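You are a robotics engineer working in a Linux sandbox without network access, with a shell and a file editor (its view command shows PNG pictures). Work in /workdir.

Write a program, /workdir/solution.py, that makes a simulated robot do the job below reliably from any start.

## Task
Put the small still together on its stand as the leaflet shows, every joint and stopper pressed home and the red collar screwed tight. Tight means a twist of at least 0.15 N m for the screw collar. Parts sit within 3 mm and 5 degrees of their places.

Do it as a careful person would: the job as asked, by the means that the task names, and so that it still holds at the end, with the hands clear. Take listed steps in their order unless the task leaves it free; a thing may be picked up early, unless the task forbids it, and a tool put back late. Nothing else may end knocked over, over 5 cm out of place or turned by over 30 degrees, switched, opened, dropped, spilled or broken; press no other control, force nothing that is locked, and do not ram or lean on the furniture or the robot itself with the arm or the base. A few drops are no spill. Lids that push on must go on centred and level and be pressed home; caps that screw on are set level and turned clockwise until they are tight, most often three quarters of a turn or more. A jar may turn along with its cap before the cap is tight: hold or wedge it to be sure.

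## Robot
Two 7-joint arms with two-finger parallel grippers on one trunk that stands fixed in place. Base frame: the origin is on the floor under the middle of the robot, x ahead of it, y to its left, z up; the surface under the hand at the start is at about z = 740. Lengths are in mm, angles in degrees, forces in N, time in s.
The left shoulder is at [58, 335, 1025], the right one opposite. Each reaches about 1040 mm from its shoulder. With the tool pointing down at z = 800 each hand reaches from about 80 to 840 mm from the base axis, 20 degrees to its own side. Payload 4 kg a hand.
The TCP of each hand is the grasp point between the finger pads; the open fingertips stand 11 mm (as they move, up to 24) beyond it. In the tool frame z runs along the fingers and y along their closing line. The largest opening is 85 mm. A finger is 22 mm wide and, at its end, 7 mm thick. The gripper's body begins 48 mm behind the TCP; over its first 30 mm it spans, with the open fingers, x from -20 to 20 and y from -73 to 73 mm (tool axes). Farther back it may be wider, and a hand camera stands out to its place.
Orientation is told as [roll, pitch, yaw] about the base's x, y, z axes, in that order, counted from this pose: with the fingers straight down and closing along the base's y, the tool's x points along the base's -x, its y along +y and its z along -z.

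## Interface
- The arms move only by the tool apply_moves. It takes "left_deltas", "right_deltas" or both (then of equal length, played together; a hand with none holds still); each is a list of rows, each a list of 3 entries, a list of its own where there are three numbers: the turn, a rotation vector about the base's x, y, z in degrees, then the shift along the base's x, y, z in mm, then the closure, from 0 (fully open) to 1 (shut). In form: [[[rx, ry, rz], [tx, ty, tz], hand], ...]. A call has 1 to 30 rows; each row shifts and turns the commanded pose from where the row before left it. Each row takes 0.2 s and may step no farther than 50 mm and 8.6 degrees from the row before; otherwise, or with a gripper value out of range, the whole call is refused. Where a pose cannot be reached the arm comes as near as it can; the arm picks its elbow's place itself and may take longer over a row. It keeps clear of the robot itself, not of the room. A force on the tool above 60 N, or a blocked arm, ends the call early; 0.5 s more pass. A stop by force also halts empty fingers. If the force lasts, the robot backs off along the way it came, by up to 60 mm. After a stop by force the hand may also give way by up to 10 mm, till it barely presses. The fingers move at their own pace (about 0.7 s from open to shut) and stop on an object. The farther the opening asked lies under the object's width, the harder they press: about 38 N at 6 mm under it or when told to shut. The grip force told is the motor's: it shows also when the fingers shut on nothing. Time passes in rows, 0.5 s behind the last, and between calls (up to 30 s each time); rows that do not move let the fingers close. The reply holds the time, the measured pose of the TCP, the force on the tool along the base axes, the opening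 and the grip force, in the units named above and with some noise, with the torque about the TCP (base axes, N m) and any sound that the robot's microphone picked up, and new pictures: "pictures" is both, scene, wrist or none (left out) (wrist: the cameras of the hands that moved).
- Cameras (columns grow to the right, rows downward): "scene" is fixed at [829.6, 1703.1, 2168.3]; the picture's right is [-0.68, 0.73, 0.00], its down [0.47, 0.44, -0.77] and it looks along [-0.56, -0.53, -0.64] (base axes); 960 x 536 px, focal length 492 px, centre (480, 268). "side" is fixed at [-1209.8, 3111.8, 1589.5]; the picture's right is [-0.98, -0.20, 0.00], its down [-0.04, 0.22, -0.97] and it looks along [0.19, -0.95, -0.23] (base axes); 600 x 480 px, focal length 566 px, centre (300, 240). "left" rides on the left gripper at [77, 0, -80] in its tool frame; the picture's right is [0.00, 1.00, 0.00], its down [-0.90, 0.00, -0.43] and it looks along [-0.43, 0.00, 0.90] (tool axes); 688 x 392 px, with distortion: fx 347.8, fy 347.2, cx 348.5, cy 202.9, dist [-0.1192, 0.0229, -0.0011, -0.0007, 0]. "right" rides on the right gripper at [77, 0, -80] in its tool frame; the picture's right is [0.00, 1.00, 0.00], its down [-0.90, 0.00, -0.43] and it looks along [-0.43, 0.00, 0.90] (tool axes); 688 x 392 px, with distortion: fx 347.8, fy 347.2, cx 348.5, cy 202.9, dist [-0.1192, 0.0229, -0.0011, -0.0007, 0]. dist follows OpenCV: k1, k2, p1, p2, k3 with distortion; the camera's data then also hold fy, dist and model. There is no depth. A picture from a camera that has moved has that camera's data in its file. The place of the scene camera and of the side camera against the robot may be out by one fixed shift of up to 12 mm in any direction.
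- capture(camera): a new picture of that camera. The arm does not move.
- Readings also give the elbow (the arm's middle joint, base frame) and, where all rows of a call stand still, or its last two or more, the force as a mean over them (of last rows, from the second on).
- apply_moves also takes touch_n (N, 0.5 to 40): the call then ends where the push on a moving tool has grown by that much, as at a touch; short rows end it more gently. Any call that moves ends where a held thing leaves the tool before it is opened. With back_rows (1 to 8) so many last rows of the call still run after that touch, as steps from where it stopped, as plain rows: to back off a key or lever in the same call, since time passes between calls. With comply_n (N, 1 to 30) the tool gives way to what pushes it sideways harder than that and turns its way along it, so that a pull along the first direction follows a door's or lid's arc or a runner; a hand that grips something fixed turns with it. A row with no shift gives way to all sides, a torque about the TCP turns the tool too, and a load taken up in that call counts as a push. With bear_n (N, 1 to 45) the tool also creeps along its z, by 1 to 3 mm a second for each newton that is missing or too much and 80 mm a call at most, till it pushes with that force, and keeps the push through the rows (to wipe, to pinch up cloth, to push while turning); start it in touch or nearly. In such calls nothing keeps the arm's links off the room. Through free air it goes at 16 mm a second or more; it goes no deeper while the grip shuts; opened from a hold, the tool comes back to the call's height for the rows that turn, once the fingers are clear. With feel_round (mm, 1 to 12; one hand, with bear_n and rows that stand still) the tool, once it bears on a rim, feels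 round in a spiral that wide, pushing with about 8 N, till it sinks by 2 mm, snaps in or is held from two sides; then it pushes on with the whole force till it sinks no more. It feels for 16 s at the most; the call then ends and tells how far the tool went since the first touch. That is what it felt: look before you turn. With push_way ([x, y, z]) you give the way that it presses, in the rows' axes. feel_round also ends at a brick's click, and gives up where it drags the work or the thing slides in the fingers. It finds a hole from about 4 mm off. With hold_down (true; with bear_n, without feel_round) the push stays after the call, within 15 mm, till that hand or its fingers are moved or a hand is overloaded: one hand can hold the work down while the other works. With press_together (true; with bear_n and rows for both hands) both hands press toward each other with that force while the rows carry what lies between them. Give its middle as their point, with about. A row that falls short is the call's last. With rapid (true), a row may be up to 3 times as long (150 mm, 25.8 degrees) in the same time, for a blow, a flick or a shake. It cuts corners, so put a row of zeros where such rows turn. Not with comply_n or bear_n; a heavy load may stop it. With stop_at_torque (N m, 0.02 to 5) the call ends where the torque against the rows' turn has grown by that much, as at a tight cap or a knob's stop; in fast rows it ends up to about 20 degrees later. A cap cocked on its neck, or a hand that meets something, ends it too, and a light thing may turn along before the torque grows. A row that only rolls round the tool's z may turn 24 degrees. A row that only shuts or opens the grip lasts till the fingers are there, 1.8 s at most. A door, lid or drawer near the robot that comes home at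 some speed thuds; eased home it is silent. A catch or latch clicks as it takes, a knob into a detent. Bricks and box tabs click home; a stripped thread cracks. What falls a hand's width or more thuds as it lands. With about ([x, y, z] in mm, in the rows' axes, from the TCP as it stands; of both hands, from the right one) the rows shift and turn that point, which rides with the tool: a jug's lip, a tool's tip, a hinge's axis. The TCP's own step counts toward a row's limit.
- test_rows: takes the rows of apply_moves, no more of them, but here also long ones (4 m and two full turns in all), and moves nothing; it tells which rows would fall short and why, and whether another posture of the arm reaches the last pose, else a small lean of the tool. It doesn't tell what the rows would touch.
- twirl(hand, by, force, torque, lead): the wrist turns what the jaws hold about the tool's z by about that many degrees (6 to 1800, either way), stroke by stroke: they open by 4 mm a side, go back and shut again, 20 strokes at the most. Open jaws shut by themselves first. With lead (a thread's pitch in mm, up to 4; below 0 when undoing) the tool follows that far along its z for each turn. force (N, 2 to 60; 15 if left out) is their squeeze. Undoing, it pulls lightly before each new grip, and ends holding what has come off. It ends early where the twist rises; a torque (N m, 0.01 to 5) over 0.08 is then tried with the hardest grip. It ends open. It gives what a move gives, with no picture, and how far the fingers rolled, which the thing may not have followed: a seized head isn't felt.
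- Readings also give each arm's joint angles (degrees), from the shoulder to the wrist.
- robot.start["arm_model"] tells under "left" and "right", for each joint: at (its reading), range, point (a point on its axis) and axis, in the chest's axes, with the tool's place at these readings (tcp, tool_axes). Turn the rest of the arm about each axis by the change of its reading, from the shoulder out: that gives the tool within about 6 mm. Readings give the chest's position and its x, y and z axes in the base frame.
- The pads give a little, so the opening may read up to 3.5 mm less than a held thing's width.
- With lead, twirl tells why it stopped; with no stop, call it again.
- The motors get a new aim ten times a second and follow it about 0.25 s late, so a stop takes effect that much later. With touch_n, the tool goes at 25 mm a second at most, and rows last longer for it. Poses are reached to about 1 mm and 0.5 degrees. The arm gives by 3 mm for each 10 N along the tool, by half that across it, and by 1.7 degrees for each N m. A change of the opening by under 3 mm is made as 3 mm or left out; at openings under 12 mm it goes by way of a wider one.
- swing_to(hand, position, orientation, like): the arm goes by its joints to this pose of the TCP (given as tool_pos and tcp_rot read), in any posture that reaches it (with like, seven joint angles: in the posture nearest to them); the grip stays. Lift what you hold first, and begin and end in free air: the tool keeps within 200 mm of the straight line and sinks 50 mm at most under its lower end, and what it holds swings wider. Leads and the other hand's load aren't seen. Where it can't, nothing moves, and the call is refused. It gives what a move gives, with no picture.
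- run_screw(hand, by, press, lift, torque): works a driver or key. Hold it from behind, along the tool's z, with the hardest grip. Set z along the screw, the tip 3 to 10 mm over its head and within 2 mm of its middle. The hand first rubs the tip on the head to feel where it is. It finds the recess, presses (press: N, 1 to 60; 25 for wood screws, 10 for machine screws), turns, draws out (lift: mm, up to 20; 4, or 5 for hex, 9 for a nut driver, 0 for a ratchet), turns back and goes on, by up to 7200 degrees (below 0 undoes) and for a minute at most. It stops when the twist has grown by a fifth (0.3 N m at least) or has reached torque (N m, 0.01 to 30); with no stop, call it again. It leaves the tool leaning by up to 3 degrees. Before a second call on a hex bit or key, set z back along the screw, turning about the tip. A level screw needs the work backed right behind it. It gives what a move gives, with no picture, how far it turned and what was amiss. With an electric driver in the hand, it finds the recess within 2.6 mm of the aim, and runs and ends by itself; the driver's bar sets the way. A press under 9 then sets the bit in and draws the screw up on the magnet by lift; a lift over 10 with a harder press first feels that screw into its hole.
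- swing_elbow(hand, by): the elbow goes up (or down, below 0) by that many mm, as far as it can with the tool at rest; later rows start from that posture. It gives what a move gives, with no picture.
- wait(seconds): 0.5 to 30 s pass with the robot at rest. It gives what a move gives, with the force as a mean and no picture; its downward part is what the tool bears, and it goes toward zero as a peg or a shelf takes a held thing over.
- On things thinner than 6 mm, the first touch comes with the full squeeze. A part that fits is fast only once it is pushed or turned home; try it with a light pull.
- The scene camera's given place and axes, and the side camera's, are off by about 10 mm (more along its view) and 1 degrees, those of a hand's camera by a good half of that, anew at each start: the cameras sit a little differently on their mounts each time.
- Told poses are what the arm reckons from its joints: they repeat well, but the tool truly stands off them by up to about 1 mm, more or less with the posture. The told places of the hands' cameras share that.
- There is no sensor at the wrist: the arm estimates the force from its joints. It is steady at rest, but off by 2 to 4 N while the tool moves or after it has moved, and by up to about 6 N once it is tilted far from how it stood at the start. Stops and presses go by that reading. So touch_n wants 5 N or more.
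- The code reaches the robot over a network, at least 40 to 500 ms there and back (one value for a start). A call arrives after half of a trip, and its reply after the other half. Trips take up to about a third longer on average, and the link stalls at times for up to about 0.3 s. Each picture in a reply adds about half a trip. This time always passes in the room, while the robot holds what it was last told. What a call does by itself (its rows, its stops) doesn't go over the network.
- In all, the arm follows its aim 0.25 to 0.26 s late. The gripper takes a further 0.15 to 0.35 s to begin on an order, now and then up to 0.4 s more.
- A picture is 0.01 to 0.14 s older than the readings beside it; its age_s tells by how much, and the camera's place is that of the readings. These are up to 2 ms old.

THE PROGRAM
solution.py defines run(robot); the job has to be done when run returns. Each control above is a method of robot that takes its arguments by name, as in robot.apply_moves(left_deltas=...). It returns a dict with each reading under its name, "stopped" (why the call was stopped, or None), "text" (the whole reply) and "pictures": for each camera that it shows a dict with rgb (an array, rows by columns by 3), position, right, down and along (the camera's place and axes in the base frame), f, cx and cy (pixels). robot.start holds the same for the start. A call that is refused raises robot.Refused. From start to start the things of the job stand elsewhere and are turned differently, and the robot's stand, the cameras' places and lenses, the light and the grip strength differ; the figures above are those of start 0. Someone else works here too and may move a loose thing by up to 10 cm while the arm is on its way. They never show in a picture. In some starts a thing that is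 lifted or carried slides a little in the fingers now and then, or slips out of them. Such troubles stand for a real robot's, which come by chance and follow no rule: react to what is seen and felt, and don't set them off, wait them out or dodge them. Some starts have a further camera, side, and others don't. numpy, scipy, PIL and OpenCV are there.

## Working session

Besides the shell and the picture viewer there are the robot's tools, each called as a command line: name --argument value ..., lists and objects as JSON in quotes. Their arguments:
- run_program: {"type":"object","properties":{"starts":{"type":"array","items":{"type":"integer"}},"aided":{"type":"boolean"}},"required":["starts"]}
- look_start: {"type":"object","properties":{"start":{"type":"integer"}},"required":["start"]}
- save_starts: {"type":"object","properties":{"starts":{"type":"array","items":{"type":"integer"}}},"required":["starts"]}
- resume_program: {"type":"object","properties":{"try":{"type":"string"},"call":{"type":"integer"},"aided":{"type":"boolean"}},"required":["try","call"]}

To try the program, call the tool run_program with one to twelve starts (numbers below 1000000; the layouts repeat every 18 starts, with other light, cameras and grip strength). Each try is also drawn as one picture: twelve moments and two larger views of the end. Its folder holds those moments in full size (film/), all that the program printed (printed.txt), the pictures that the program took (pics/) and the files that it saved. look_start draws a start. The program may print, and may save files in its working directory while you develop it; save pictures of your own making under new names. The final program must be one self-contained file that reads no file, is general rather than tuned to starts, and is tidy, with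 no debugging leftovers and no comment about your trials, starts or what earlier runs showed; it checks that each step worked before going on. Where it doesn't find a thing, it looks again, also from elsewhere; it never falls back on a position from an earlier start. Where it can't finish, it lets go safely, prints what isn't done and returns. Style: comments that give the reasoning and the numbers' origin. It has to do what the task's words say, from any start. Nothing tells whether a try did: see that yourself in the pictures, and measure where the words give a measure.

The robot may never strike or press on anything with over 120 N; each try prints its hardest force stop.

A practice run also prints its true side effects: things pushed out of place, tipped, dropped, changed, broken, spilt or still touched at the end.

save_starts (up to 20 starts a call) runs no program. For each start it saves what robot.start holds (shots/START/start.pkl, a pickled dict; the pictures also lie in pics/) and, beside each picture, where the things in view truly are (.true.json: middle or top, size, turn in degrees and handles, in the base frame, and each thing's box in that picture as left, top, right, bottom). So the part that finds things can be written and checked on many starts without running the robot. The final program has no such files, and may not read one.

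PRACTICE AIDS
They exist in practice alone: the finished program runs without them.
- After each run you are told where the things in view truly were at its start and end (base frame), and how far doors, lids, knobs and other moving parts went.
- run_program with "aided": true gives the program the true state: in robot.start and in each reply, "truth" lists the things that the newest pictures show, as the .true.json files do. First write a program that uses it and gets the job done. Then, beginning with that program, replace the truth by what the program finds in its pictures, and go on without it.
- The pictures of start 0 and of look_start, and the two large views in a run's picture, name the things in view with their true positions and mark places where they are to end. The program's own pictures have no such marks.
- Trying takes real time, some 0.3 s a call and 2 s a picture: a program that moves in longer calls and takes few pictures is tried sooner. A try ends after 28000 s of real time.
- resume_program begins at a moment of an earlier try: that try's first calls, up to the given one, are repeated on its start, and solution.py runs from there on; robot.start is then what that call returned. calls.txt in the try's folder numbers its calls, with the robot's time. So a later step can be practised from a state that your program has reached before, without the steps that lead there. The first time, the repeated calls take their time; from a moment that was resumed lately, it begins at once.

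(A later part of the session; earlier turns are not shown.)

run_program --starts '[19,20,21,25,26,27,28,31,32,33,34,35]' --aided true

```text
start 19: the program ran to its end; ended at 868 s after 403 calls; force stops 0; side effects: none; picture: runs/015_start19/film.png
truly, at the start (base frame, mm): heating block middle [613.0, 579.0, 760.0], turned -149.0 degrees; boiling flask middle [480.0, 345.0, 781.0], turned 82.0 degrees; copper gauze roll middle [681.0, 293.0, 788.0], turned -92.0 degrees; lagging sleeve middle [465.0, 196.0, 772.0], turned -40.0 degrees; cork mat middle [520.0, -166.0, 744.0], turned -37.0 degrees; cooling block middle [505.0, -28.0, 759.0], turned 15.0 degrees; graduated receiver middle [703.0, -63.0, 774.0], turned -144.0 degrees; sealing bush middle [629.0, -227.0, 773.0], turned -92.0 degrees; stem thermometer middle [626.0, -327.0, 796.0], turned -92.0 degrees; fractionating column middle [806.0, 400.0, 755.0], turned -77.0 degrees; vent adaptor middle [756.0, -171.0, 751.0], turned -137.0 degrees; coil condenser middle [657.0, -456.0, 753.0], turned -118.0 degrees; drying tube middle [526.0, -372.0, 751.0], turned 16.0 degrees; vent plug middle [533.0, -190.0, 757.0], turned -109.0 degrees; still bridge middle [465.0, 497.0, 752.0], turned 16.0 degrees; screw collar middle [627.0, -277.0, 777.0], turned -92.0 degrees
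truly, at the end (base frame, mm): heating block middle [595.0, 122.0, 782.0], turned -148.0 degrees; boiling flask middle [480.0, 345.0, 781.0], turned 82.0 degrees; copper gauze roll middle [380.0, 98.0, 747.0], turned -60.0 degrees; lagging sleeve middle [465.0, 196.0, 772.0], turned -40.0 degrees; cork mat middle [595.0, 2.0, 766.0], turned -41.0 degrees; cooling block middle [502.0, -30.0, 759.0], turned 15.0 degrees; graduated receiver middle [703.0, -63.0, 774.0], turned -144.0 degrees; sealing bush middle [629.0, -227.0, 773.0], turned -92.0 degrees; stem thermometer middle [626.0, -327.0, 796.0], turned -92.0 degrees; fractionating column middle [806.0, 400.0, 755.0], turned -77.0 degrees; vent adaptor middle [756.0, -171.0, 751.0], turned -137.0 degrees; coil condenser middle [657.0, -456.0, 753.0], turned -118.0 degrees; drying tube middle [526.0, -372.0, 751.0], turned 16.0 degrees; vent plug middle [401.0, -266.0, 749.0], turned -119.0 degrees; still bridge middle [465.0, 497.0, 752.0], turned 16.0 degrees; screw collar middle [627.0, -277.0, 777.0], turned -92.0 degrees
Stopped, since the cork mat isn't where it was. Not done: cork mat, flask, cooling block, column, receiver, gauze, adaptor, sleeve, condenser, drying tube, bridge, plug, bush, stopper, collar, thermometer.
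cpu 113 calls 403 fitted 1

start 20: the program ran to its end; ended at 844 s after 327 calls; force stops 0; side effects: none; picture: runs/015_start20/film.png
truly, at the start (base frame, mm): heating block middle [354.0, 195.0, 760.0], turned 7.0 degrees; boiling flask middle [722.0, 237.0, 781.0], turned -114.0 degrees; copper gauze roll middle [625.0, 314.0, 788.0], turned -85.0 degrees; lagging sleeve middle [492.0, 446.0, 772.0], turned 140.0 degrees; cork mat middle [415.0, -121.0, 744.0], turned 146.0 degrees; cooling block middle [439.0, -2.0, 759.0], turned 50.0 degrees; graduated receiver middle [834.0, -290.0, 774.0], turned 176.0 degrees; sealing bush middle [632.0, -274.0, 773.0], turned -93.0 degrees; stem thermometer middle [627.0, -374.0, 796.0], turned -93.0 degrees; fractionating column middle [542.0, 324.0, 755.0], turned 81.0 degrees; vent adaptor middle [652.0, -73.0, 751.0], turned 145.0 degrees; coil condenser middle [386.0, -281.0, 753.0], turned -104.0 degrees; drying tube middle [562.0, -389.0, 751.0], turned -71.0 degrees; vent plug middle [612.0, 30.0, 749.0], turned -17.0 degrees; still bridge middle [332.0, 314.0, 752.0], turned -169.0 degrees; screw collar middle [630.0, -324.0, 777.0], turned -93.0 degrees
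truly, at the end (base frame, mm): heating block middle [637.0, -3.0, 760.0], turned -59.0 degrees; boiling flask middle [722.0, 237.0, 781.0], turned -114.0 degrees; copper gauze roll middle [625.0, 314.0, 788.0], turned -85.0 degrees; lagging sleeve middle [492.0, 446.0, 772.0], turned 140.0 degrees; cork mat middle [545.0, -47.0, 766.0], turned 151.0 degrees; cooling block middle [439.0, -2.0, 759.0], turned 50.0 degrees; graduated receiver middle [834.0, -290.0, 774.0], turned 176.0 degrees; sealing bush middle [632.0, -274.0, 773.0], turned -93.0 degrees; stem thermometer middle [627.0, -374.0, 796.0], turned -93.0 degrees; fractionating column middle [542.0, 324.0, 755.0], turned 81.0 degrees; vent adaptor middle [654.0, -79.0, 751.0], turned 145.0 degrees; coil condenser middle [375.0, -401.0, 753.0], turned -35.0 degrees; drying tube middle [562.0, -389.0, 751.0], turned -71.0 degrees; still bridge middle [332.0, 314.0, 752.0], turned -169.0 degrees; screw collar middle [630.0, -324.0, 777.0], turned -93.0 degrees; joint stopper middle [730.0, 60.0, 751.0], turned 136.0 degrees
Stopped, since the fingers didn't get hold of the flask. Not done: flask, cooling block, column, receiver, gauze, adaptor, sleeve, condenser, drying tube, bridge, plug, bush, stopper, collar, thermometer.
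cpu 144 calls 327 fitted 2

start 21: the program ran to its end; ended at 761 s after 339 calls; force stops 0; side effects: none; picture: runs/015_start21/film.png
truly, at the start (base frame, mm): heating block middle [458.0, 127.0, 760.0], turned 80.0 degrees; boiling flask middle [488.0, 244.0, 781.0], turned 95.0 degrees; copper gauze roll middle [655.0, 257.0, 788.0], turned -90.0 degrees; lagging sleeve middle [583.0, 105.0, 772.0], turned -85.0 degrees; cork mat middle [782.0, -580.0, 744.0], turned 11.0 degrees; cooling block middle [449.0, -508.0, 759.0], turned -69.0 degrees; graduated receiver middle [573.0, -423.0, 774.0], turned -127.0 degrees; sealing bush middle [650.0, -376.0, 773.0], turned -94.0 degrees; stem thermometer middle [643.0, -476.0, 796.0], turned -94.0 degrees; fractionating column middle [712.0, 420.0, 755.0], turned -23.0 degrees; vent adaptor middle [618.0, -578.0, 751.0], turned 65.0 degrees; coil condenser middle [384.0, -161.0, 753.0], turned 100.0 degrees; drying tube middle [614.0, -155.0, 751.0], turned -112.0 degrees; vent plug middle [581.0, -329.0, 749.0], turned -66.0 degrees; still bridge middle [802.0, 232.0, 752.0], turned -107.0 degrees; screw collar middle [646.0, -426.0, 777.0], turned -94.0 degrees
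truly, at the end (base frame, mm): heating block middle [545.0, -28.0, 782.0], turned 75.0 degrees; boiling flask middle [488.0, 244.0, 781.0], turned 95.0 degrees; copper gauze roll middle [655.0, 257.0, 788.0], turned -90.0 degrees; lagging sleeve middle [583.0, 105.0, 772.0], turned -85.0 degrees; cork mat middle [545.0, -148.0, 766.0], turned 7.0 degrees; cooling block middle [449.0, -508.0, 759.0], turned -69.0 degrees; graduated receiver middle [573.0, -423.0, 774.0], turned -127.0 degrees; fractionating column middle [712.0, 420.0, 755.0], turned -23.0 degrees; vent adaptor middle [618.0, -578.0, 751.0], turned 65.0 degrees; coil condenser middle [384.0, -161.0, 753.0], turned 100.0 degrees; drying tube middle [614.0, -155.0, 751.0], turned -112.0 degrees; still bridge middle [802.0, 232.0, 752.0], turned -107.0 degrees; screw collar middle [646.0, -426.0, 777.0], turned -94.0 degrees; joint stopper middle [719.0, 6.0, 751.0], turned 89.0 degrees
Stopped, since the cork mat wasn't found. Not done: cork mat, flask, cooling block, column, receiver, gauze, adaptor, sleeve, condenser, drying tube, bridge, plug, bush, stopper, collar, thermometer.
cpu 85 calls 339 fitted 1

start 25: the program ran to its end; ended at 667 s after 334 calls; force stops 0; side effects: none; picture: runs/015_start25/film.png
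truly, at the start (base frame, mm): heating block middle [739.0, 146.0, 760.0], turned 57.0 degrees; boiling flask middle [568.0, 511.0, 781.0], turned 12.0 degrees; copper gauze roll middle [747.0, 431.0, 788.0], turned -98.0 degrees; lagging sleeve middle [517.0, 146.0, 772.0], turned -7.0 degrees; cork mat middle [412.0, -215.0, 744.0], turned 58.0 degrees; cooling block middle [439.0, -378.0, 759.0], turned -12.0 degrees; graduated receiver middle [582.0, -161.0, 774.0], turned 36.0 degrees; sealing bush middle [672.0, -249.0, 773.0], turned -93.0 degrees; stem thermometer middle [667.0, -348.0, 796.0], turned -93.0 degrees; fractionating column middle [597.0, 350.0, 755.0], turned -138.0 degrees; vent adaptor middle [513.0, -79.0, 751.0], turned 85.0 degrees; coil condenser middle [881.0, -243.0, 753.0], turned -124.0 degrees; drying tube middle [499.0, -349.0, 751.0], turned 45.0 degrees; vent plug middle [512.0, -11.0, 749.0], turned -19.0 degrees; still bridge middle [727.0, -3.0, 752.0], turned -105.0 degrees; screw collar middle [669.0, -298.0, 777.0], turned -93.0 degrees
truly, at the end (base frame, mm): heating block middle [595.0, 122.0, 782.0], turned 158.0 degrees; boiling flask middle [568.0, 511.0, 781.0], turned 12.0 degrees; copper gauze roll middle [747.0, 431.0, 788.0], turned -98.0 degrees; lagging sleeve middle [517.0, 146.0, 772.0], turned -7.0 degrees; cork mat middle [594.0, 2.0, 766.0], turned 52.0 degrees; cooling block middle [439.0, -378.0, 759.0], turned -12.0 degrees; graduated receiver middle [582.0, -161.0, 774.0], turned 36.0 degrees; sealing bush middle [672.0, -249.0, 773.0], turned -93.0 degrees; stem thermometer middle [667.0, -348.0, 796.0], turned -93.0 degrees; fractionating column middle [597.0, 350.0, 755.0], turned -138.0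 degrees; vent adaptor middle [513.0, -79.0, 751.0], turned 85.0 degrees; coil condenser middle [881.0, -243.0, 753.0], turned -124.0 degrees; drying tube middle [499.0, -349.0, 751.0], turned 45.0 degrees; vent plug middle [512.0, -11.0, 749.0], turned -19.0 degrees; still bridge middle [727.0, -3.0, 752.0], turned -105.0 degrees; screw collar middle [669.0, -298.0, 777.0], turned -93.0 degrees
Stopped, since the cork mat wasn't found. Not done: cork mat, flask, cooling block, column, receiver, gauze, adaptor, sleeve, condenser, drying tube, bridge, plug, bush, stopper, collar, thermometer.
cpu 101 calls 334 fitted 1

start 26: the program ran to its end; ended at 827 s after 373 calls; force stops 0; side effects: none; picture: runs/015_start26/film.png
truly, at the start (base frame, mm): heating block middle [460.0, -107.0, 760.0], turned -153.0 degrees; boiling flask middle [732.0, 297.0, 781.0], turned -15.0 degrees; copper gauze roll middle [630.0, 375.0, 788.0], turned -89.0 degrees; lagging sleeve middle [499.0, 426.0, 772.0], turned -96.0 degrees; cork mat middle [405.0, -275.0, 744.0], turned -23.0 degrees; cooling block middle [823.0, -439.0, 759.0], turned -80.0 degrees; graduated receiver middle [672.0, -451.0, 774.0], turned -113.0 degrees; sealing bush middle [602.0, -276.0, 773.0], turned -90.0 degrees; stem thermometer middle [602.0, -376.0, 796.0], turned -90.0 degrees; fractionating column middle [803.0, 355.0, 755.0], turned -92.0 degrees; vent adaptor middle [510.0, -447.0, 751.0], turned -107.0 degrees; coil condenser middle [555.0, -197.0, 794.0], turned 80.0 degrees; drying tube middle [625.0, -91.0, 751.0], turned -115.0 degrees; vent plug middle [402.0, -297.0, 757.0], turned 79.0 degrees; still bridge middle [455.0, 137.0, 752.0], turned -120.0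 degrees; screw collar middle [602.0, -326.0, 777.0], turned -90.0 degrees
truly, at the end (base frame, mm): heating block middle [545.0, 72.0, 782.0], turned -153.0 degrees; boiling flask middle [732.0, 297.0, 781.0], turned -15.0 degrees; copper gauze roll middle [630.0, 375.0, 788.0], turned -89.0 degrees; lagging sleeve middle [499.0, 426.0, 772.0], turned -96.0 degrees; cork mat middle [545.0, -48.0, 766.0], turned -90.0 degrees; cooling block middle [823.0, -439.0, 759.0], turned -80.0 degrees; graduated receiver middle [672.0, -451.0, 774.0], turned -113.0 degrees; sealing bush middle [602.0, -276.0, 773.0], turned -90.0 degrees; stem thermometer middle [602.0, -376.0, 796.0], turned -90.0 degrees; fractionating column middle [803.0, 355.0, 755.0], turned -92.0 degrees; vent adaptor middle [510.0, -447.0, 751.0], turned -107.0 degrees; coil condenser middle [555.0, -197.0, 794.0], turned 80.0 degrees; drying tube middle [625.0, -91.0, 751.0], turned -115.0 degrees; vent plug middle [361.0, -101.0, 749.0], turned 90.0 degrees; still bridge middle [455.0, 137.0, 752.0], turned -120.0 degrees; screw collar middle [602.0, -326.0, 777.0], turned -90.0 degrees
Stopped, since the cork mat wasn't found. Not done: cork mat, flask, cooling block, column, receiver, gauze, adaptor, sleeve, condenser, drying tube, bridge, plug, bush, stopper, collar, thermometer.
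cpu 85 calls 373 fitted 1

start 27: the program ran to its end; ended at 691 s after 324 calls; force stops 0; side effects: none; picture: runs/015_start27/film.png
truly, at the start (base frame, mm): heating block middle [468.0, 146.0, 760.0], turned -39.0 degrees; boiling flask middle [554.0, 156.0, 781.0], turned 75.0 degrees; copper gauze roll middle [725.0, 324.0, 788.0], turned -94.0 degrees; lagging sleeve middle [668.0, 466.0, 772.0], turned -169.0 degrees; cork mat middle [545.0, -301.0, 744.0], turned 98.0 degrees; cooling block middle [451.0, -47.0, 759.0], turned 42.0 degrees; graduated receiver middle [431.0, -290.0, 774.0], turned -69.0 degrees; sealing bush middle [669.0, -332.0, 773.0], turned -90.0 degrees; stem thermometer middle [669.0, -432.0, 796.0], turned -90.0 degrees; fractionating column middle [426.0, 328.0, 755.0], turned 8.0 degrees; vent adaptor middle [647.0, -149.0, 770.0], turned -125.0 degrees; coil condenser middle [764.0, -130.0, 753.0], turned 6.0 degrees; drying tube middle [496.0, -297.0, 751.0], turned -111.0 degrees; vent plug middle [509.0, -15.0, 749.0], turned -101.0 degrees; still bridge middle [718.0, 63.0, 752.0], turned 1.0 degrees; screw collar middle [669.0, -382.0, 777.0], turned -90.0 degrees
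truly, at the end (base frame, mm): heating block middle [595.0, 22.0, 782.0], turned -43.0 degrees; boiling flask middle [554.0, 156.0, 781.0], turned 75.0 degrees; copper gauze roll middle [725.0, 324.0, 788.0], turned -94.0 degrees; lagging sleeve middle [668.0, 466.0, 772.0], turned -169.0 degrees; cork mat middle [595.0, -98.0, 766.0], turned 103.0 degrees; cooling block middle [451.0, -47.0, 759.0], turned 42.0 degrees; graduated receiver middle [431.0, -290.0, 774.0], turned -69.0 degrees; stem thermometer middle [669.0, -432.0, 796.0], turned -90.0 degrees; fractionating column middle [426.0, 328.0, 755.0], turned 8.0 degrees; vent adaptor middle [647.0, -149.0, 770.0], turned -125.0 degrees; coil condenser middle [764.0, -130.0, 753.0], turned 6.0 degrees; drying tube middle [496.0, -297.0, 751.0], turned -111.0 degrees; vent plug middle [509.0, -15.0, 749.0], turned -101.0 degrees; still bridge middle [718.0, 63.0, 752.0], turned 1.0 degrees; screw collar middle [669.0, -382.0, 777.0], turned -90.0 degrees; joint stopper middle [583.0, -477.0, 751.0], turned -15.0 degrees
Stopped, since the cork mat wasn't found. Not done: cork mat, flask, cooling block, column, receiver, gauze, adaptor, sleeve, condenser, drying tube, bridge, plug, bush, stopper, collar, thermometer.
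cpu 90 calls 324 fitted 1

start 28: the program ran to its end; ended at 699 s after 321 calls; force stops 0; side effects: none; picture: runs/015_start28/film.png
truly, at the start (base frame, mm): heating block middle [438.0, 26.0, 760.0], turned -103.0 degrees; boiling flask middle [663.0, -51.0, 781.0], turned -174.0 degrees; copper gauze roll middle [716.0, 336.0, 788.0], turned -93.0 degrees; lagging sleeve middle [439.0, 120.0, 772.0], turned 65.0 degrees; cork mat middle [803.0, -362.0, 744.0], turned 35.0 degrees; cooling block middle [395.0, -92.0, 759.0], turned -163.0 degrees; graduated receiver middle [460.0, -487.0, 774.0], turned 169.0 degrees; sealing bush middle [589.0, -279.0, 773.0], turned -82.0 degrees; stem thermometer middle [603.0, -378.0, 796.0], turned -82.0 degrees; fractionating column middle [670.0, 477.0, 755.0], turned -167.0 degrees; vent adaptor middle [742.0, -245.0, 760.0], turned 76.0 degrees; coil condenser middle [421.0, -209.0, 753.0], turned 97.0 degrees; drying tube middle [476.0, -437.0, 751.0], turned -5.0 degrees; vent plug middle [675.0, -477.0, 749.0], turned 74.0 degrees; still bridge middle [625.0, 165.0, 752.0], turned -41.0 degrees; screw collar middle [596.0, -329.0, 777.0], turned -82.0 degrees
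truly, at the end (base frame, mm): heating block middle [545.0, 73.0, 782.0], turned 156.0 degrees; boiling flask middle [499.0, -282.0, 781.0], turned -174.0 degrees; copper gauze roll middle [716.0, 336.0, 788.0], turned -93.0 degrees; lagging sleeve middle [439.0, 120.0, 772.0], turned 65.0 degrees; cork mat middle [546.0, -48.0, 776.0], turned 11.0 degrees; cooling block middle [395.0, -92.0, 759.0], turned -163.0 degrees; graduated receiver middle [460.0, -487.0, 774.0], turned 169.0 degrees; sealing bush middle [589.0, -279.0, 773.0], turned -82.0 degrees; stem thermometer middle [603.0, -378.0, 796.0], turned -82.0 degrees; fractionating column middle [670.0, 477.0, 755.0], turned -167.0 degrees; vent adaptor middle [742.0, -245.0, 760.0], turned 76.0 degrees; coil condenser middle [421.0, -209.0, 753.0], turned 97.0 degrees; drying tube middle [476.0, -437.0, 751.0], turned -5.0 degrees; vent plug middle [675.0, -477.0, 749.0], turned 74.0 degrees; still bridge middle [625.0, 165.0, 752.0], turned -41.0 degrees; screw collar middle [596.0, -329.0, 777.0], turned -82.0 degrees
Stopped, since no way was found to take the cork mat. Not done: cork mat, flask, cooling block, column, receiver, gauze, adaptor, sleeve, condenser, drying tube, bridge, plug, bush, stopper, collar, thermometer.
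cpu 123 calls 321 fitted 1

start 31: the program ran to its end; ended at 1593 s after 780 calls; force stops 0; side effects: none; picture: runs/015_start31/film.png
truly, at the start (base frame, mm): heating block middle [746.0, 248.0, 760.0], turned -111.0 degrees; boiling flask middle [419.0, 6.0, 781.0], turned 52.0 degrees; copper gauze roll middle [655.0, 257.0, 788.0], turned -90.0 degrees; lagging sleeve middle [602.0, 408.0, 772.0], turned 143.0 degrees; cork mat middle [524.0, -432.0, 744.0], turned 90.0 degrees; cooling block middle [499.0, -549.0, 759.0], turned -51.0 degrees; graduated receiver middle [440.0, -288.0, 774.0], turned 107.0 degrees; sealing bush middle [625.0, -383.0, 773.0], turned -90.0 degrees; stem thermometer middle [625.0, -483.0, 796.0], turned -90.0 degrees; fractionating column middle [699.0, 14.0, 755.0], turned -136.0 degrees; vent adaptor middle [611.0, -573.0, 751.0], turned 6.0 degrees; coil condenser middle [609.0, -202.0, 794.0], turned -24.0 degrees; drying tube middle [756.0, -331.0, 751.0], turned 80.0 degrees; vent plug middle [642.0, -85.0, 749.0], turned 36.0 degrees; still bridge middle [483.0, 361.0, 752.0], turned 73.0 degrees; screw collar middle [625.0, -433.0, 777.0], turned -90.0 degrees
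truly, at the end (base frame, mm): heating block middle [545.0, -28.0, 782.0], turned -133.0 degrees; boiling flask middle [545.0, -28.0, 817.0], turned 45.0 degrees; copper gauze roll middle [545.0, -29.0, 910.0], turned -87.0 degrees; lagging sleeve middle [545.0, -30.0, 897.0], turned 143.0 degrees; cork mat middle [545.0, -147.0, 766.0], turned 96.0 degrees; cooling block middle [545.0, -148.0, 789.0], turned -52.0 degrees; graduated receiver middle [545.0, -148.0, 818.0], turned -169.0 degrees; sealing bush middle [604.0, -199.0, 747.0], turned -68.0 degrees; stem thermometer middle [625.0, -483.0, 796.0], turned -90.0 degrees; fractionating column middle [545.0, -29.0, 913.0], turned 57.0 degrees; vent adaptor middle [547.0, -170.0, 861.0], turned -87.0 degrees; coil condenser middle [553.0, -149.0, 926.0], turned -88.0 degrees; drying tube middle [548.0, -194.0, 907.0], turned -99.0 degrees; vent plug middle [548.0, -195.0, 943.0], turned -85.0 degrees; still bridge middle [546.0, -90.0, 1000.0], turned -90.0 degrees; screw collar middle [625.0, -433.0, 777.0], turned -90.0 degrees
Stopped, since no way was found to take the bush. Not done: bush, stopper, collar, thermometer.
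cpu 198 calls 779 fitted 13

start 32: the program ran to its end; ended at 721 s after 323 calls; force stops 0; side effects: none; picture: runs/015_start32/film.png
truly, at the start (base frame, mm): heating block middle [508.0, 126.0, 760.0], turned 119.0 degrees; boiling flask middle [413.0, 256.0, 781.0], turned -100.0 degrees; copper gauze roll middle [655.0, 257.0, 788.0], turned -90.0 degrees; lagging sleeve middle [845.0, 177.0, 772.0], turned -141.0 degrees; cork mat middle [763.0, -379.0, 744.0], turned -1.0 degrees; cooling block middle [374.0, -337.0, 759.0], turned 136.0 degrees; graduated receiver middle [503.0, -535.0, 774.0], turned 107.0 degrees; sealing bush middle [610.0, -342.0, 773.0], turned -85.0 degrees; stem thermometer middle [619.0, -441.0, 796.0], turned -85.0 degrees; fractionating column middle [708.0, 264.0, 755.0], turned 84.0 degrees; vent adaptor middle [663.0, -15.0, 751.0], turned 97.0 degrees; coil condenser middle [437.0, -177.0, 753.0], turned 48.0 degrees; drying tube middle [568.0, -311.0, 751.0], turned -74.0 degrees; vent plug middle [669.0, -113.0, 749.0], turned -132.0 degrees; still bridge middle [594.0, 383.0, 752.0], turned -121.0 degrees; screw collar middle [615.0, -391.0, 777.0], turned -85.0 degrees
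truly, at the end (base frame, mm): heating block middle [545.0, -28.0, 782.0], turned 119.0 degrees; boiling flask middle [413.0, 256.0, 781.0], turned -100.0 degrees; copper gauze roll middle [655.0, 257.0, 788.0], turned -90.0 degrees; lagging sleeve middle [845.0, 177.0, 772.0], turned -141.0 degrees; cork mat middle [545.0, -148.0, 766.0], turned 4.0 degrees; cooling block middle [374.0, -337.0, 759.0], turned 136.0 degrees; graduated receiver middle [503.0, -535.0, 774.0], turned 107.0 degrees; sealing bush middle [610.0, -342.0, 773.0], turned -85.0 degrees; stem thermometer middle [619.0, -441.0, 796.0], turned -85.0 degrees; fractionating column middle [708.0, 264.0, 755.0], turned 84.0 degrees; vent adaptor middle [663.0, -15.0, 751.0], turned 97.0 degrees; coil condenser middle [437.0, -177.0, 753.0], turned 48.0 degrees; drying tube middle [568.0, -311.0, 751.0], turned -74.0 degrees; vent plug middle [669.0, -113.0, 749.0], turned -132.0 degrees; still bridge middle [594.0, 383.0, 752.0], turned -121.0 degrees; screw collar middle [615.0, -391.0, 777.0], turned -85.0 degrees
Stopped, since the cork mat wasn't found. Not done: cork mat, flask, cooling block, column, receiver, gauze, adaptor, sleeve, condenser, drying tube, bridge, plug, bush, stopper, collar, thermometer.
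cpu 82 calls 323 fitted 1

start 33: the program ran to its end; ended at 738 s after 325 calls; force stops 0; side effects: none; picture: runs/015_start33/film.png
truly, at the start (base frame, mm): heating block middle [405.0, 356.0, 760.0], turned 74.0 degrees; boiling flask middle [733.0, 7.0, 781.0], turned 82.0 degrees; copper gauze roll middle [705.0, 307.0, 788.0], turned -90.0 degrees; lagging sleeve middle [791.0, 212.0, 772.0], turned -176.0 degrees; cork mat middle [416.0, -111.0, 744.0], turned -118.0 degrees; cooling block middle [439.0, -509.0, 759.0], turned 57.0 degrees; graduated receiver middle [696.0, -147.0, 774.0], turned -121.0 degrees; sealing bush middle [664.0, -318.0, 773.0], turned -92.0 degrees; stem thermometer middle [660.0, -418.0, 796.0], turned -92.0 degrees; fractionating column middle [531.0, 123.0, 755.0], turned -170.0 degrees; vent adaptor middle [436.0, -361.0, 751.0], turned -75.0 degrees; coil condenser middle [771.0, -83.0, 753.0], turned -57.0 degrees; drying tube middle [559.0, -245.0, 751.0], turned -168.0 degrees; vent plug middle [792.0, -317.0, 749.0], turned 172.0 degrees; still bridge middle [537.0, 288.0, 752.0], turned 166.0 degrees; screw collar middle [662.0, -368.0, 777.0], turned -92.0 degrees
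truly, at the end (base frame, mm): heating block middle [595.0, 22.0, 782.0], turned 69.0 degrees; boiling flask middle [733.0, 7.0, 781.0], turned 82.0 degrees; copper gauze roll middle [705.0, 307.0, 788.0], turned -90.0 degrees; lagging sleeve middle [791.0, 212.0, 772.0], turned -176.0 degrees; cork mat middle [596.0, -98.0, 766.0], turned -114.0 degrees; cooling block middle [439.0, -509.0, 759.0], turned 57.0 degrees; graduated receiver middle [696.0, -147.0, 774.0], turned -121.0 degrees; stem thermometer middle [660.0, -418.0, 796.0], turned -92.0 degrees; fractionating column middle [531.0, 123.0, 755.0], turned -170.0 degrees; vent adaptor middle [436.0, -361.0, 751.0], turned -75.0 degrees; coil condenser middle [771.0, -83.0, 753.0], turned -57.0 degrees; drying tube middle [559.0, -245.0, 751.0], turned -168.0 degrees; still bridge middle [537.0, 288.0, 752.0], turned 166.0 degrees; screw collar middle [662.0, -368.0, 777.0], turned -92.0 degrees; joint stopper middle [731.0, 84.0, 751.0], turned 36.0 degrees
Stopped, since the cork mat wasn't found. Not done: cork mat, flask, cooling block, column, receiver, gauze, adaptor, sleeve, condenser, drying tube, bridge, plug, bush, stopper, collar, thermometer.
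cpu 92 calls 325 fitted 1

start 34: the program ran to its end; ended at 98 s after 55 calls; force stops 0; side effects: none; picture: runs/015_start34/film.png
truly, at the start (base frame, mm): heating block middle [383.0, 205.0, 760.0], turned -155.0 degrees; boiling flask middle [593.0, 389.0, 781.0], turned 94.0 degrees; copper gauze roll middle [735.0, 476.0, 788.0], turned -82.0 degrees; lagging sleeve middle [501.0, 236.0, 772.0], turned -28.0 degrees; cork mat middle [370.0, -82.0, 744.0], turned -179.0 degrees; cooling block middle [707.0, 43.0, 759.0], turned -111.0 degrees; graduated receiver middle [460.0, 62.0, 774.0], turned -171.0 degrees; sealing bush middle [670.0, -221.0, 773.0], turned -90.0 degrees; stem thermometer middle [671.0, -321.0, 796.0], turned -90.0 degrees; fractionating column middle [657.0, 263.0, 755.0], turned 114.0 degrees; vent adaptor middle [532.0, -283.0, 751.0], turned 127.0 degrees; coil condenser middle [803.0, -131.0, 765.0], turned 13.0 degrees; drying tube middle [809.0, -189.0, 751.0], turned -97.0 degrees; vent plug middle [662.0, -381.0, 749.0], turned 163.0 degrees; still bridge middle [717.0, 165.0, 752.0], turned 54.0 degrees; screw collar middle [670.0, -271.0, 777.0], turned -90.0 degrees
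truly, at the end (base frame, mm): heating block middle [383.0, 205.0, 760.0], turned -155.0 degrees; boiling flask middle [593.0, 389.0, 781.0], turned 94.0 degrees; copper gauze roll middle [735.0, 476.0, 788.0], turned -82.0 degrees; lagging sleeve middle [501.0, 236.0, 772.0], turned -28.0 degrees; cork mat middle [370.0, -82.0, 744.0], turned -179.0 degrees; cooling block middle [707.0, 43.0, 759.0], turned -111.0 degrees; graduated receiver middle [460.0, 62.0, 774.0], turned -171.0 degrees; stem thermometer middle [671.0, -321.0, 796.0], turned -90.0 degrees; fractionating column middle [657.0, 263.0, 755.0], turned 114.0 degrees; vent adaptor middle [532.0, -283.0, 751.0], turned 127.0 degrees; coil condenser middle [803.0, -131.0, 765.0], turned 13.0 degrees; drying tube middle [809.0, -189.0, 751.0], turned -97.0 degrees; still bridge middle [717.0, 165.0, 752.0], turned 54.0 degrees; screw collar middle [670.0, -271.0, 777.0], turned -90.0 degrees; joint stopper middle [522.0, -136.0, 751.0], turned 88.0 degrees
Stopped, since the right arm was stopped (right hand): the arm was blocked; the commanded pose is now the measured one. Not done: heating block, cork mat, flask, cooling block, column, receiver, gauze, adaptor, sleeve, condenser, drying tube, bridge, plug, bush, stopper, collar, thermometer.
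cpu 2 calls 55 fitted 0

start 35: the program ran to its end; ended at 94 s after 54 calls; force stops 0; side effects: none; picture: runs/015_start35/film.png
truly, at the start (base frame, mm): heating block middle [658.0, 494.0, 760.0], turned -119.0 degrees; boiling flask middle [540.0, 362.0, 781.0], turned -87.0 degrees; copper gauze roll middle [754.0, 446.0, 788.0], turned -88.0 degrees; lagging sleeve middle [925.0, 481.0, 772.0], turned 152.0 degrees; cork mat middle [775.0, 56.0, 744.0], turned -107.0 degrees; cooling block middle [477.0, 20.0, 759.0], turned -178.0 degrees; graduated receiver middle [876.0, -380.0, 774.0], turned -154.0 degrees; sealing bush middle [722.0, -174.0, 773.0], turned -89.0 degrees; stem thermometer middle [723.0, -274.0, 796.0], turned -89.0 degrees; fractionating column middle [621.0, 289.0, 755.0], turned 25.0 degrees; vent adaptor middle [498.0, -279.0, 751.0], turned 66.0 degrees; coil condenser middle [721.0, -382.0, 753.0], turned -100.0 degrees; drying tube middle [568.0, -331.0, 751.0], turned -91.0 degrees; vent plug middle [754.0, 138.0, 749.0], turned -37.0 degrees; still bridge middle [769.0, 380.0, 777.0], turned -6.0 degrees; screw collar middle [723.0, -224.0, 777.0], turned -89.0 degrees
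truly, at the end (base frame, mm): heating block middle [658.0, 494.0, 760.0], turned -119.0 degrees; boiling flask middle [540.0, 362.0, 781.0], turned -87.0 degrees; copper gauze roll middle [754.0, 446.0, 788.0], turned -88.0 degrees; lagging sleeve middle [925.0, 481.0, 772.0], turned 152.0 degrees; cork mat middle [775.0, 56.0, 744.0], turned -107.0 degrees; cooling block middle [477.0, 20.0, 759.0], turned -178.0 degrees; graduated receiver middle [876.0, -380.0, 774.0], turned -154.0 degrees; fractionating column middle [621.0, 289.0, 755.0], turned 25.0 degrees; vent adaptor middle [498.0, -279.0, 751.0], turned 66.0 degrees; coil condenser middle [721.0, -382.0, 753.0], turned -100.0 degrees; drying tube middle [568.0, -331.0, 751.0], turned -91.0 degrees; still bridge middle [769.0, 380.0, 777.0], turned -6.0 degrees
Stopped, since the right arm was stopped (right hand): the arm was blocked; the commanded pose is now the measured one. Not done: heating block, cork mat, flask, cooling block, column, receiver, gauze, adaptor, sleeve, condenser, drying tube, bridge, plug, bush, stopper, collar, thermometer.
cpu 2 calls 54 fitted 0
```

```bash
cd /workdir; for d in runs/015_*; do echo "== $d"; grep '!!\|Traceback' $d/say.txt | cut -c1-130; done
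```

```text
== runs/015_start19
206 !! the cork mat didn't stay in its place @433
250 !! the cork mat wasn't found @531
293 !! the cork mat wasn't found @625
336 !! the cork mat wasn't found @718
402 !! the cork mat isn't where it was @864
== runs/015_start20
191 !! the fingers didn't get hold of the flask @500
218 !! the flask and its seat can't be made out @571
258 !! the fingers didn't get hold of the flask @666
286 !! the flask and its seat can't be made out @738
326 !! the fingers didn't get hold of the flask @838
== runs/015_start21
191 !! the cork mat didn't stay in its place @426
226 !! the cork mat wasn't found @502
259 !! the cork mat wasn't found @573
303 !! the cork mat wasn't found @679
338 !! the cork mat wasn't found @754
== runs/015_start25
88 !! the heating block and its seat can't be made out @193
202 !! the cork mat didn't stay in its place @395
219 !! the cork mat isn't where it was @423
254 !! the cork mat wasn't found @493
288 !! the cork mat wasn't found @562
333 !! the cork mat wasn't found @663
== runs/015_start26
169 !! the cork mat and its seat can't be made out @379
241 !! the cork mat didn't stay in its place @521
278 !! the cork mat wasn't found @605
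324 !! the cork mat wasn't found @714
370 !! the cork mat wasn't found @818
== runs/015_start27
146 !! the cork mat didn't stay in its place @294
195 !! the cork mat wasn't found @409
242 !! the cork mat wasn't found @511
287 !! the cork mat wasn't found @610
323 !! the cork mat wasn't found @682
== runs/015_start28
88 !! the heating block and its seat can't be made out @196
143 !! the heating block and its seat can't be made out @320
234 !! the cork mat isn't where it was @512
291 !! the cork mat didn't stay in its place @622
318 !! no way was found to take the cork mat @678
318 !! no way was found to take the cork mat @678
318 !! no way was found to take the cork mat @678
== runs/015_start31
66 !! the heating block slipped out of the fingers @151
710 !! the bush slipped out of the fingers @1407
775 !! no way was found to take the bush @1553
775 !! no way was found to take the bush @1553
775 !! no way was found to take the bush @1553
775 !! no way was found to take the bush @1553
== runs/015_start32
155 !! the cork mat didn't stay in its place @337
202 !! the cork mat wasn't found @449
235 !! the cork mat wasn't found @517
279 !! the cork mat wasn't found @620
322 !! the cork mat wasn't found @716
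== runs/015_start33
71 !! the heating block isn't where it was @165
161 !! the cork mat didn't stay in its place @346
205 !! the cork mat wasn't found @454
246 !! the cork mat wasn't found @550
289 !! the cork mat wasn't found @651
324 !! the cork mat wasn't found @729
== runs/015_start34
== runs/015_start35
```

```bash
cd /workdir && for n in 19 21 27 33; do echo "== $n"; grep -m1 -B9 "didn't stay" runs/015_start$n/say.txt | cut -c1-150; done; echo == 20; head -32 runs/015_start20/say.txt | grep -v corner | cut -c1-150
```

```text
== 19
152  seen 0.70 [[0 0.1 -0.5]] err[0 1.5 -1.7] t0
154  grip 56.60 57.60 [-0.6 -1.4 0.8]
169  mouth 0.53 [-1.2 -1.8 1 ]
169  held 0.20 [0 0.1 0 -1.3 -1.8 1.7] 0.23 [0.1 0.8 0 -1.3 -1.8 1.7]
169  -> 0.29 err[-1 -0.5 0.3] t0
176  low 0.65 [-4 1.3 0.4]
179  after 0.19 [0.3 1 -2.1] 0.22 err[0.9 1.1 -3.3] t0
194  after 0.26 [-0.8 -1.1 1 ] 1.05 err[-0.1 -1.1 -0.2] t0
206 inspect ['cork mat'] cork mat gone missing ['cork mat'] @433
206 !! the cork mat didn't stay in its place @433
== 21
142  seen 0.74 [[-0.1 0 0.2]] err[-0.7 -1.3 -0.5] t0
144  grip 57.70 57.60 [-2.7 -1 -0.3]
156  mouth 0.52 [-0.7 -1.2 0.3]
156  held 0.38 [0.2 0.2 0 0.3 0.1 0.6] 0.42 [0.7 0.7 0 0.3 0.2 0.6]
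156  -> 0.46 err[0 -0.7 -0.1] t0
163  low 0.47 [0.2 -2.2 1.4]
166  after 0.39 [-0.8 -0.9 -0.9] 0.17 err[-0.5 -1 -1.6] t0
179  after 0.25 [-0.2 -1.3 -0.2] 0.92 err[0 -1.5 -0.9] t0
191 inspect ['cork mat'] cork mat gone missing ['cork mat'] @426
191 !! the cork mat didn't stay in its place @426
== 27
97  seen 0.61 [[-0.1 -0.1 -0.4]] err[-0.4 -0.2 -1 ] t0
99  grip 58.00 57.60 [2.7 1.6 0.2]
113  mouth 0.51 [0.4 -1.1 -0.2]
113  held 0.31 [-0.1 -0.3 0 -0.2 0.5 -0.3] 0.35 [1.1 0.7 0.1 0.4 0 -0.1]
113  -> 0.36 err[-0.1 -0.5 -1 ] t0
120  low 0.06 [1.7 0.2 0.1]
123  after 0.19 [-0.9 -0.7 -1.9] 1.10 err[-2 -0.2 -2.6] t0
134  after 0.18 [0.1 -0.3 0 ] 0.69 err[-0.9 0.2 -0.6] t0
146 inspect ['cork mat'] cork mat gone missing ['cork mat'] @294
146 !! the cork mat didn't stay in its place @294
== 33
116  seen 0.67 [[0.1 0 0.2]] err[0.5 -0.5 -0.2] t0
118  grip 57.20 57.60 [-0.1 -0.1 -1.1]
127  mouth 0.42 [-0.3 -0.9 -0.7]
127  held 0.27 [0.1 0.1 0 0 0.2 0.8] 0.30 [-0.1 1 0 -0.1 0 0.9]
127  -> 0.33 err[1.5 -0.4 0.1] t0
134  low 1.23 [-0.8 -0.4 0.8]
137  after 0.24 [-0.2 0.5 -1.2] 0.81 err[0.9 0.9 -1.6] t0
149  after 0.23 [-0.1 -0.3 -0.3] 1.19 err[0.9 0 -0.8] t0
161 inspect ['cork mat'] cork mat gone missing ['cork mat'] @346
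161 !! the cork mat didn't stay in its place @346
== 20
56 take_stock [] flask [402 -277 754] t89 err[-320.3 -514.5 -27 ] t0; gauze [627 314 782] t0 err[1.6 0.4 -6.5] t0; stopper [731 61 748] t71 err[1.3 0.
90 take_stock []  missing ['condenser'] @239
90 heating block left True 0.30 [546.1 73.1 759.5] 180.00 tilts 15.00 15.00 @239
95  seen 0.89 [[-1.4 0.4 -1.1]] err[-0.7 1.8 -3.6] t0
97  seen 0.68 [[0.9 -1 0.3]] err[0.1 0.7 -2.2] t0
99  grip 57.00 56.60 [1 -0.7 1.7]
115  mouth 0.53 [-1 0.8 2 ]
115  held 0.75 [-0.1 -0.1 0 -1 0.9 0.1] 0.76 [-0.4 -0.2 0 -0.9 0.7 -0.1]
115  -> 0.00 err[-1.1 2.2 -2.4] t0
123  mouth 0.50 [-1 1.1 1.9]
123  held 0.58 [-0.1 0 0 -1 0.8 0.2] 0.58 [-0.5 0.1 0 -1.2 0.5 0.1]
123  -> 0.37 err[0 0 -3.1] t0
130  low 4.74 [2 -2.3 0.1]
133  after 0.87 [-2 1.4 -1.1] 0.28 err[-1 1.6 -3.6] t0
133 cork mat right True 3.02 [545.9 -46.9 759.5] 0.00 tilts 0.00 0.00 @367
139  seen 0.68 [[-1.1 -1.1 0 ]] err[-0.4 0.1 -2.5] t0
141  seen 0.71 [[0 0.1 0.1]] err[-0.3 0.1 -2.4] t0
143  grip 55.90 57.60 [-1.9 2 4.9]
158  mouth 0.60 [-0.9 -0.8 0.1]
158  held 0.31 [0.4 -0.1 0 0 0.6 0.3] 0.35 [1 0 0 -0.1 0.7 0.5]
158  -> 0.34 err[-0.2 0.3 -1.5] t0
165  low 0.62 [0.2 0.1 0.2]
168  after 0.49 [-1.1 -0.5 0.4] 1.61 err[-0.3 -0.5 -2.1] t0
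168 flask right True 2.87 [546.1 73.1 773.5] 15.00 tilts 44.06 45.00 @446
173  seen 0.50 [[-1.3 0.3 1 ]] err[-321.6 -514.2 -26 ] t0
175  seen 0.36 [[3.1 1 -0.5]] err[-318.5 -513.2 -24.2] t0
```

```bash
cd /workdir && for n in 34 35; do grep -n '^#' runs/015_start$n/text.txt | tail -16 | cut -c1-60 | tr '\n' ' '; echo; awk '/^#/{h=$1" "$2} /^right_tool_pos|^right_joint|^right_wrist_f/{a=a" "substr($0,index($0,"["))} /^stopped/{a=a" STOP"} /^chest pos/{print h,a;a=""}' runs/015_start$n/text.txt | tail -14; done; grep -B1 -A3 'blocked' runs/015_start34/text.txt | cut -c1-300
```

```text
553:#40 swing_to {'hand': 'right'} 573:#41 swing_to {'hand': 'right'} 593:#42 swing_to {'hand': 'right'} 613:#43 capture {'camera': 'right'} 615:#44 swing_to {'hand': 'right'} 635:#45 swing_to {'hand': 'right'} 655:#46 capture {'camera': 'right'} 657:#47 swing_to {'hand': 'right'} 677:#48 capture {'camera': 'right'} 679:#49 swing_to {'hand': 'right'} 699:#50 capture {'camera': 'right'} 701:#51 swing_to {'hand': 'right'} 721:#52 capture {'camera': 'right'} 723:#53 swing_to {'hand': 'right'} 743:#54 swing_to {'hand': 'right'} 767:#55 swing_to {'hand': 'right'} 
#36 swing_to  [520.0, -430.1, 1200.2] [0.5, -0.6, -0.4] [-3.5, 10.6, 0.5, 69.7, 13.0, 84.7, 139.5]
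#38 swing_to  [520.0, -430.1, 1200.2] [0.5, -0.6, -0.8] [-3.5, 10.6, 0.5, 69.7, 13.0, 84.7, 139.5]
#39 swing_to  [507.7, -346.8, 1137.8] [1.2, -2.0, -0.3] [-12.9, 10.6, -24.3, 81.5, 18.5, 78.5, 85.9]
#40 swing_to  [471.2, -263.6, 1093.2] [0.0, 0.0, 0.8] [-25.7, 11.0, -53.6, 92.9, 24.8, 72.6, 31.9]
#41 swing_to  [414.4, -189.3, 1064.9] [0.5, -0.6, 0.3] [-39.1, 9.5, -81.8, 104.9, 29.6, 65.2, -21.0]
#42 swing_to  [344.9, -133.2, 1047.2] [2.2, -2.1, -0.9] [-51.1, 13.3, -113.6, 116.4, 39.7, 61.8, -79.2]
#44 swing_to  [443.5, -118.9, 1022.4] [-0.2, -2.4, -0.3] [-12.2, 15.9, -57.1, 103.2, 27.4, 55.7, -57.0]
#45 swing_to  [575.3, -133.1, 1047.8] [0.1, -0.8, -1.6] [27.1, 18.1, 0.0, 90.0, 14.9, 49.9, -34.8]
#47 swing_to  [785.4, -153.4, 1046.6] [-0.9, 1.0, -1.1] [16.1, 46.5, -1.1, 41.4, 8.5, 68.1, -18.5]
#49 swing_to  [784.9, -373.5, 1047.8] [0.5, 0.3, -1.0] [-5.2, 41.7, -1.9, 50.6, -0.8, 62.3, 4.2]
#51 swing_to  [574.8, -373.2, 1048.3] [0.8, 0.9, -1.0] [-8.1, 12.2, -1.7, 98.0, -3.9, 44.5, 8.5]
#53 swing_to  [489.7, -376.1, 1000.8] [0.0, -0.5, -1.8] [-55.5, 14.8, -48.8, 107.7, -0.4, 45.5, 6.8]
#54 swing_to  [460.7, -371.0, 1007.1] [-0.3, -0.1, -0.9] [-73.7, 15.5, -68.5, 111.0, 3.4, 46.1, 3.7]
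#55 swing_to  STOP [340.3, -371.4, 1100.8] [0.5, -0.1, -0.8] [-102.3, 12.7, -106.9, 98.9, 12.1, 84.8, -6.2]
533:#39 swing_to {'hand': 'right'} 553:#40 swing_to {'hand': 'right'} 573:#41 swing_to {'hand': 'right'} 593:#42 capture {'camera': 'right'} 595:#43 swing_to {'hand': 'right'} 615:#44 swing_to {'hand': 'right'} 635:#45 capture {'camera': 'right'} 637:#46 swing_to {'hand': 'right'} 657:#47 capture {'camera': 'right'} 659:#48 swing_to {'hand': 'right'} 679:#49 capture {'camera': 'right'} 681:#50 swing_to {'hand': 'right'} 701:#51 capture {'camera': 'right'} 703:#52 swing_to {'hand': 'right'} 723:#53 swing_to {'hand': 'right'} 747:#54 swing_to {'hand': 'right'} 
#35 swing_to  [520.0, -430.0, 1200.1] [1.8, -0.4, 0.1] [-4.0, 10.6, -0.1, 69.7, 13.0, 84.7, 139.3]
#37 swing_to  [520.0, -430.1, 1200.2] [1.5, -1.6, 0.0] [-4.0, 10.6, -0.1, 69.7, 13.0, 84.7, 139.3]
#38 swing_to  [509.0, -348.6, 1134.2] [1.2, -0.9, 0.5] [-14.8, 10.9, -26.6, 82.0, 19.3, 77.9, 85.2]
#39 swing_to  [473.2, -266.0, 1088.5] [2.1, -2.0, 1.0] [-25.7, 10.9, -53.2, 93.9, 25.3, 71.3, 31.2]
#40 swing_to  [417.9, -192.4, 1057.8] [1.9, -2.7, 0.0] [-39.3, 10.3, -81.6, 106.1, 30.8, 63.8, -21.5]
#41 swing_to  [347.0, -134.3, 1037.1] [2.8, -1.3, -2.8] [-51.0, 12.4, -111.7, 117.9, 39.5, 58.9, -78.5]
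#43 swing_to  [445.0, -120.4, 1015.9] [0.7, -0.8, -0.8] [-13.0, 15.7, -56.9, 104.8, 27.6, 53.1, -56.7]
#44 swing_to  [576.6, -134.0, 1036.7] [1.2, -1.6, -1.4] [26.1, 18.5, -0.7, 91.5, 15.0, 47.5, -34.7]
#46 swing_to  [786.7, -155.0, 1035.9] [1.4, -1.5, -0.9] [16.1, 45.9, 0.0, 44.7, 7.2, 64.6, -17.8]
#48 swing_to  [786.5, -374.4, 1037.1] [1.6, -1.0, -1.8] [-5.4, 41.9, -1.5, 52.2, -1.9, 60.4, 5.0]
#50 swing_to  [576.4, -374.1, 1036.9] [1.9, 0.4, 0.1] [-8.6, 12.9, -1.6, 99.4, -5.0, 42.3, 9.9]
#52 swing_to  [491.5, -378.8, 993.2] [2.5, -2.0, -0.3] [-55.1, 15.2, -47.7, 109.0, -1.0, 43.1, 8.0]
#53 swing_to  [461.8, -372.5, 1000.7] [1.7, -1.2, 0.0] [-74.1, 15.5, -67.5, 112.6, 1.7, 43.6, 6.3]
#54 swing_to  STOP [339.1, -369.7, 1100.9] [1.6, 0.9, -1.0] [-102.3, 12.8, -107.4, 99.0, 12.2, 84.9, -6.7]
stops so far: 1
stopped (right hand): the arm was blocked; the commanded pose is now the measured one
#55 swing_to {'hand': 'right'}
clock: 97.5
left_tool_pos: [340.7, 369.6, 1099.7]
```

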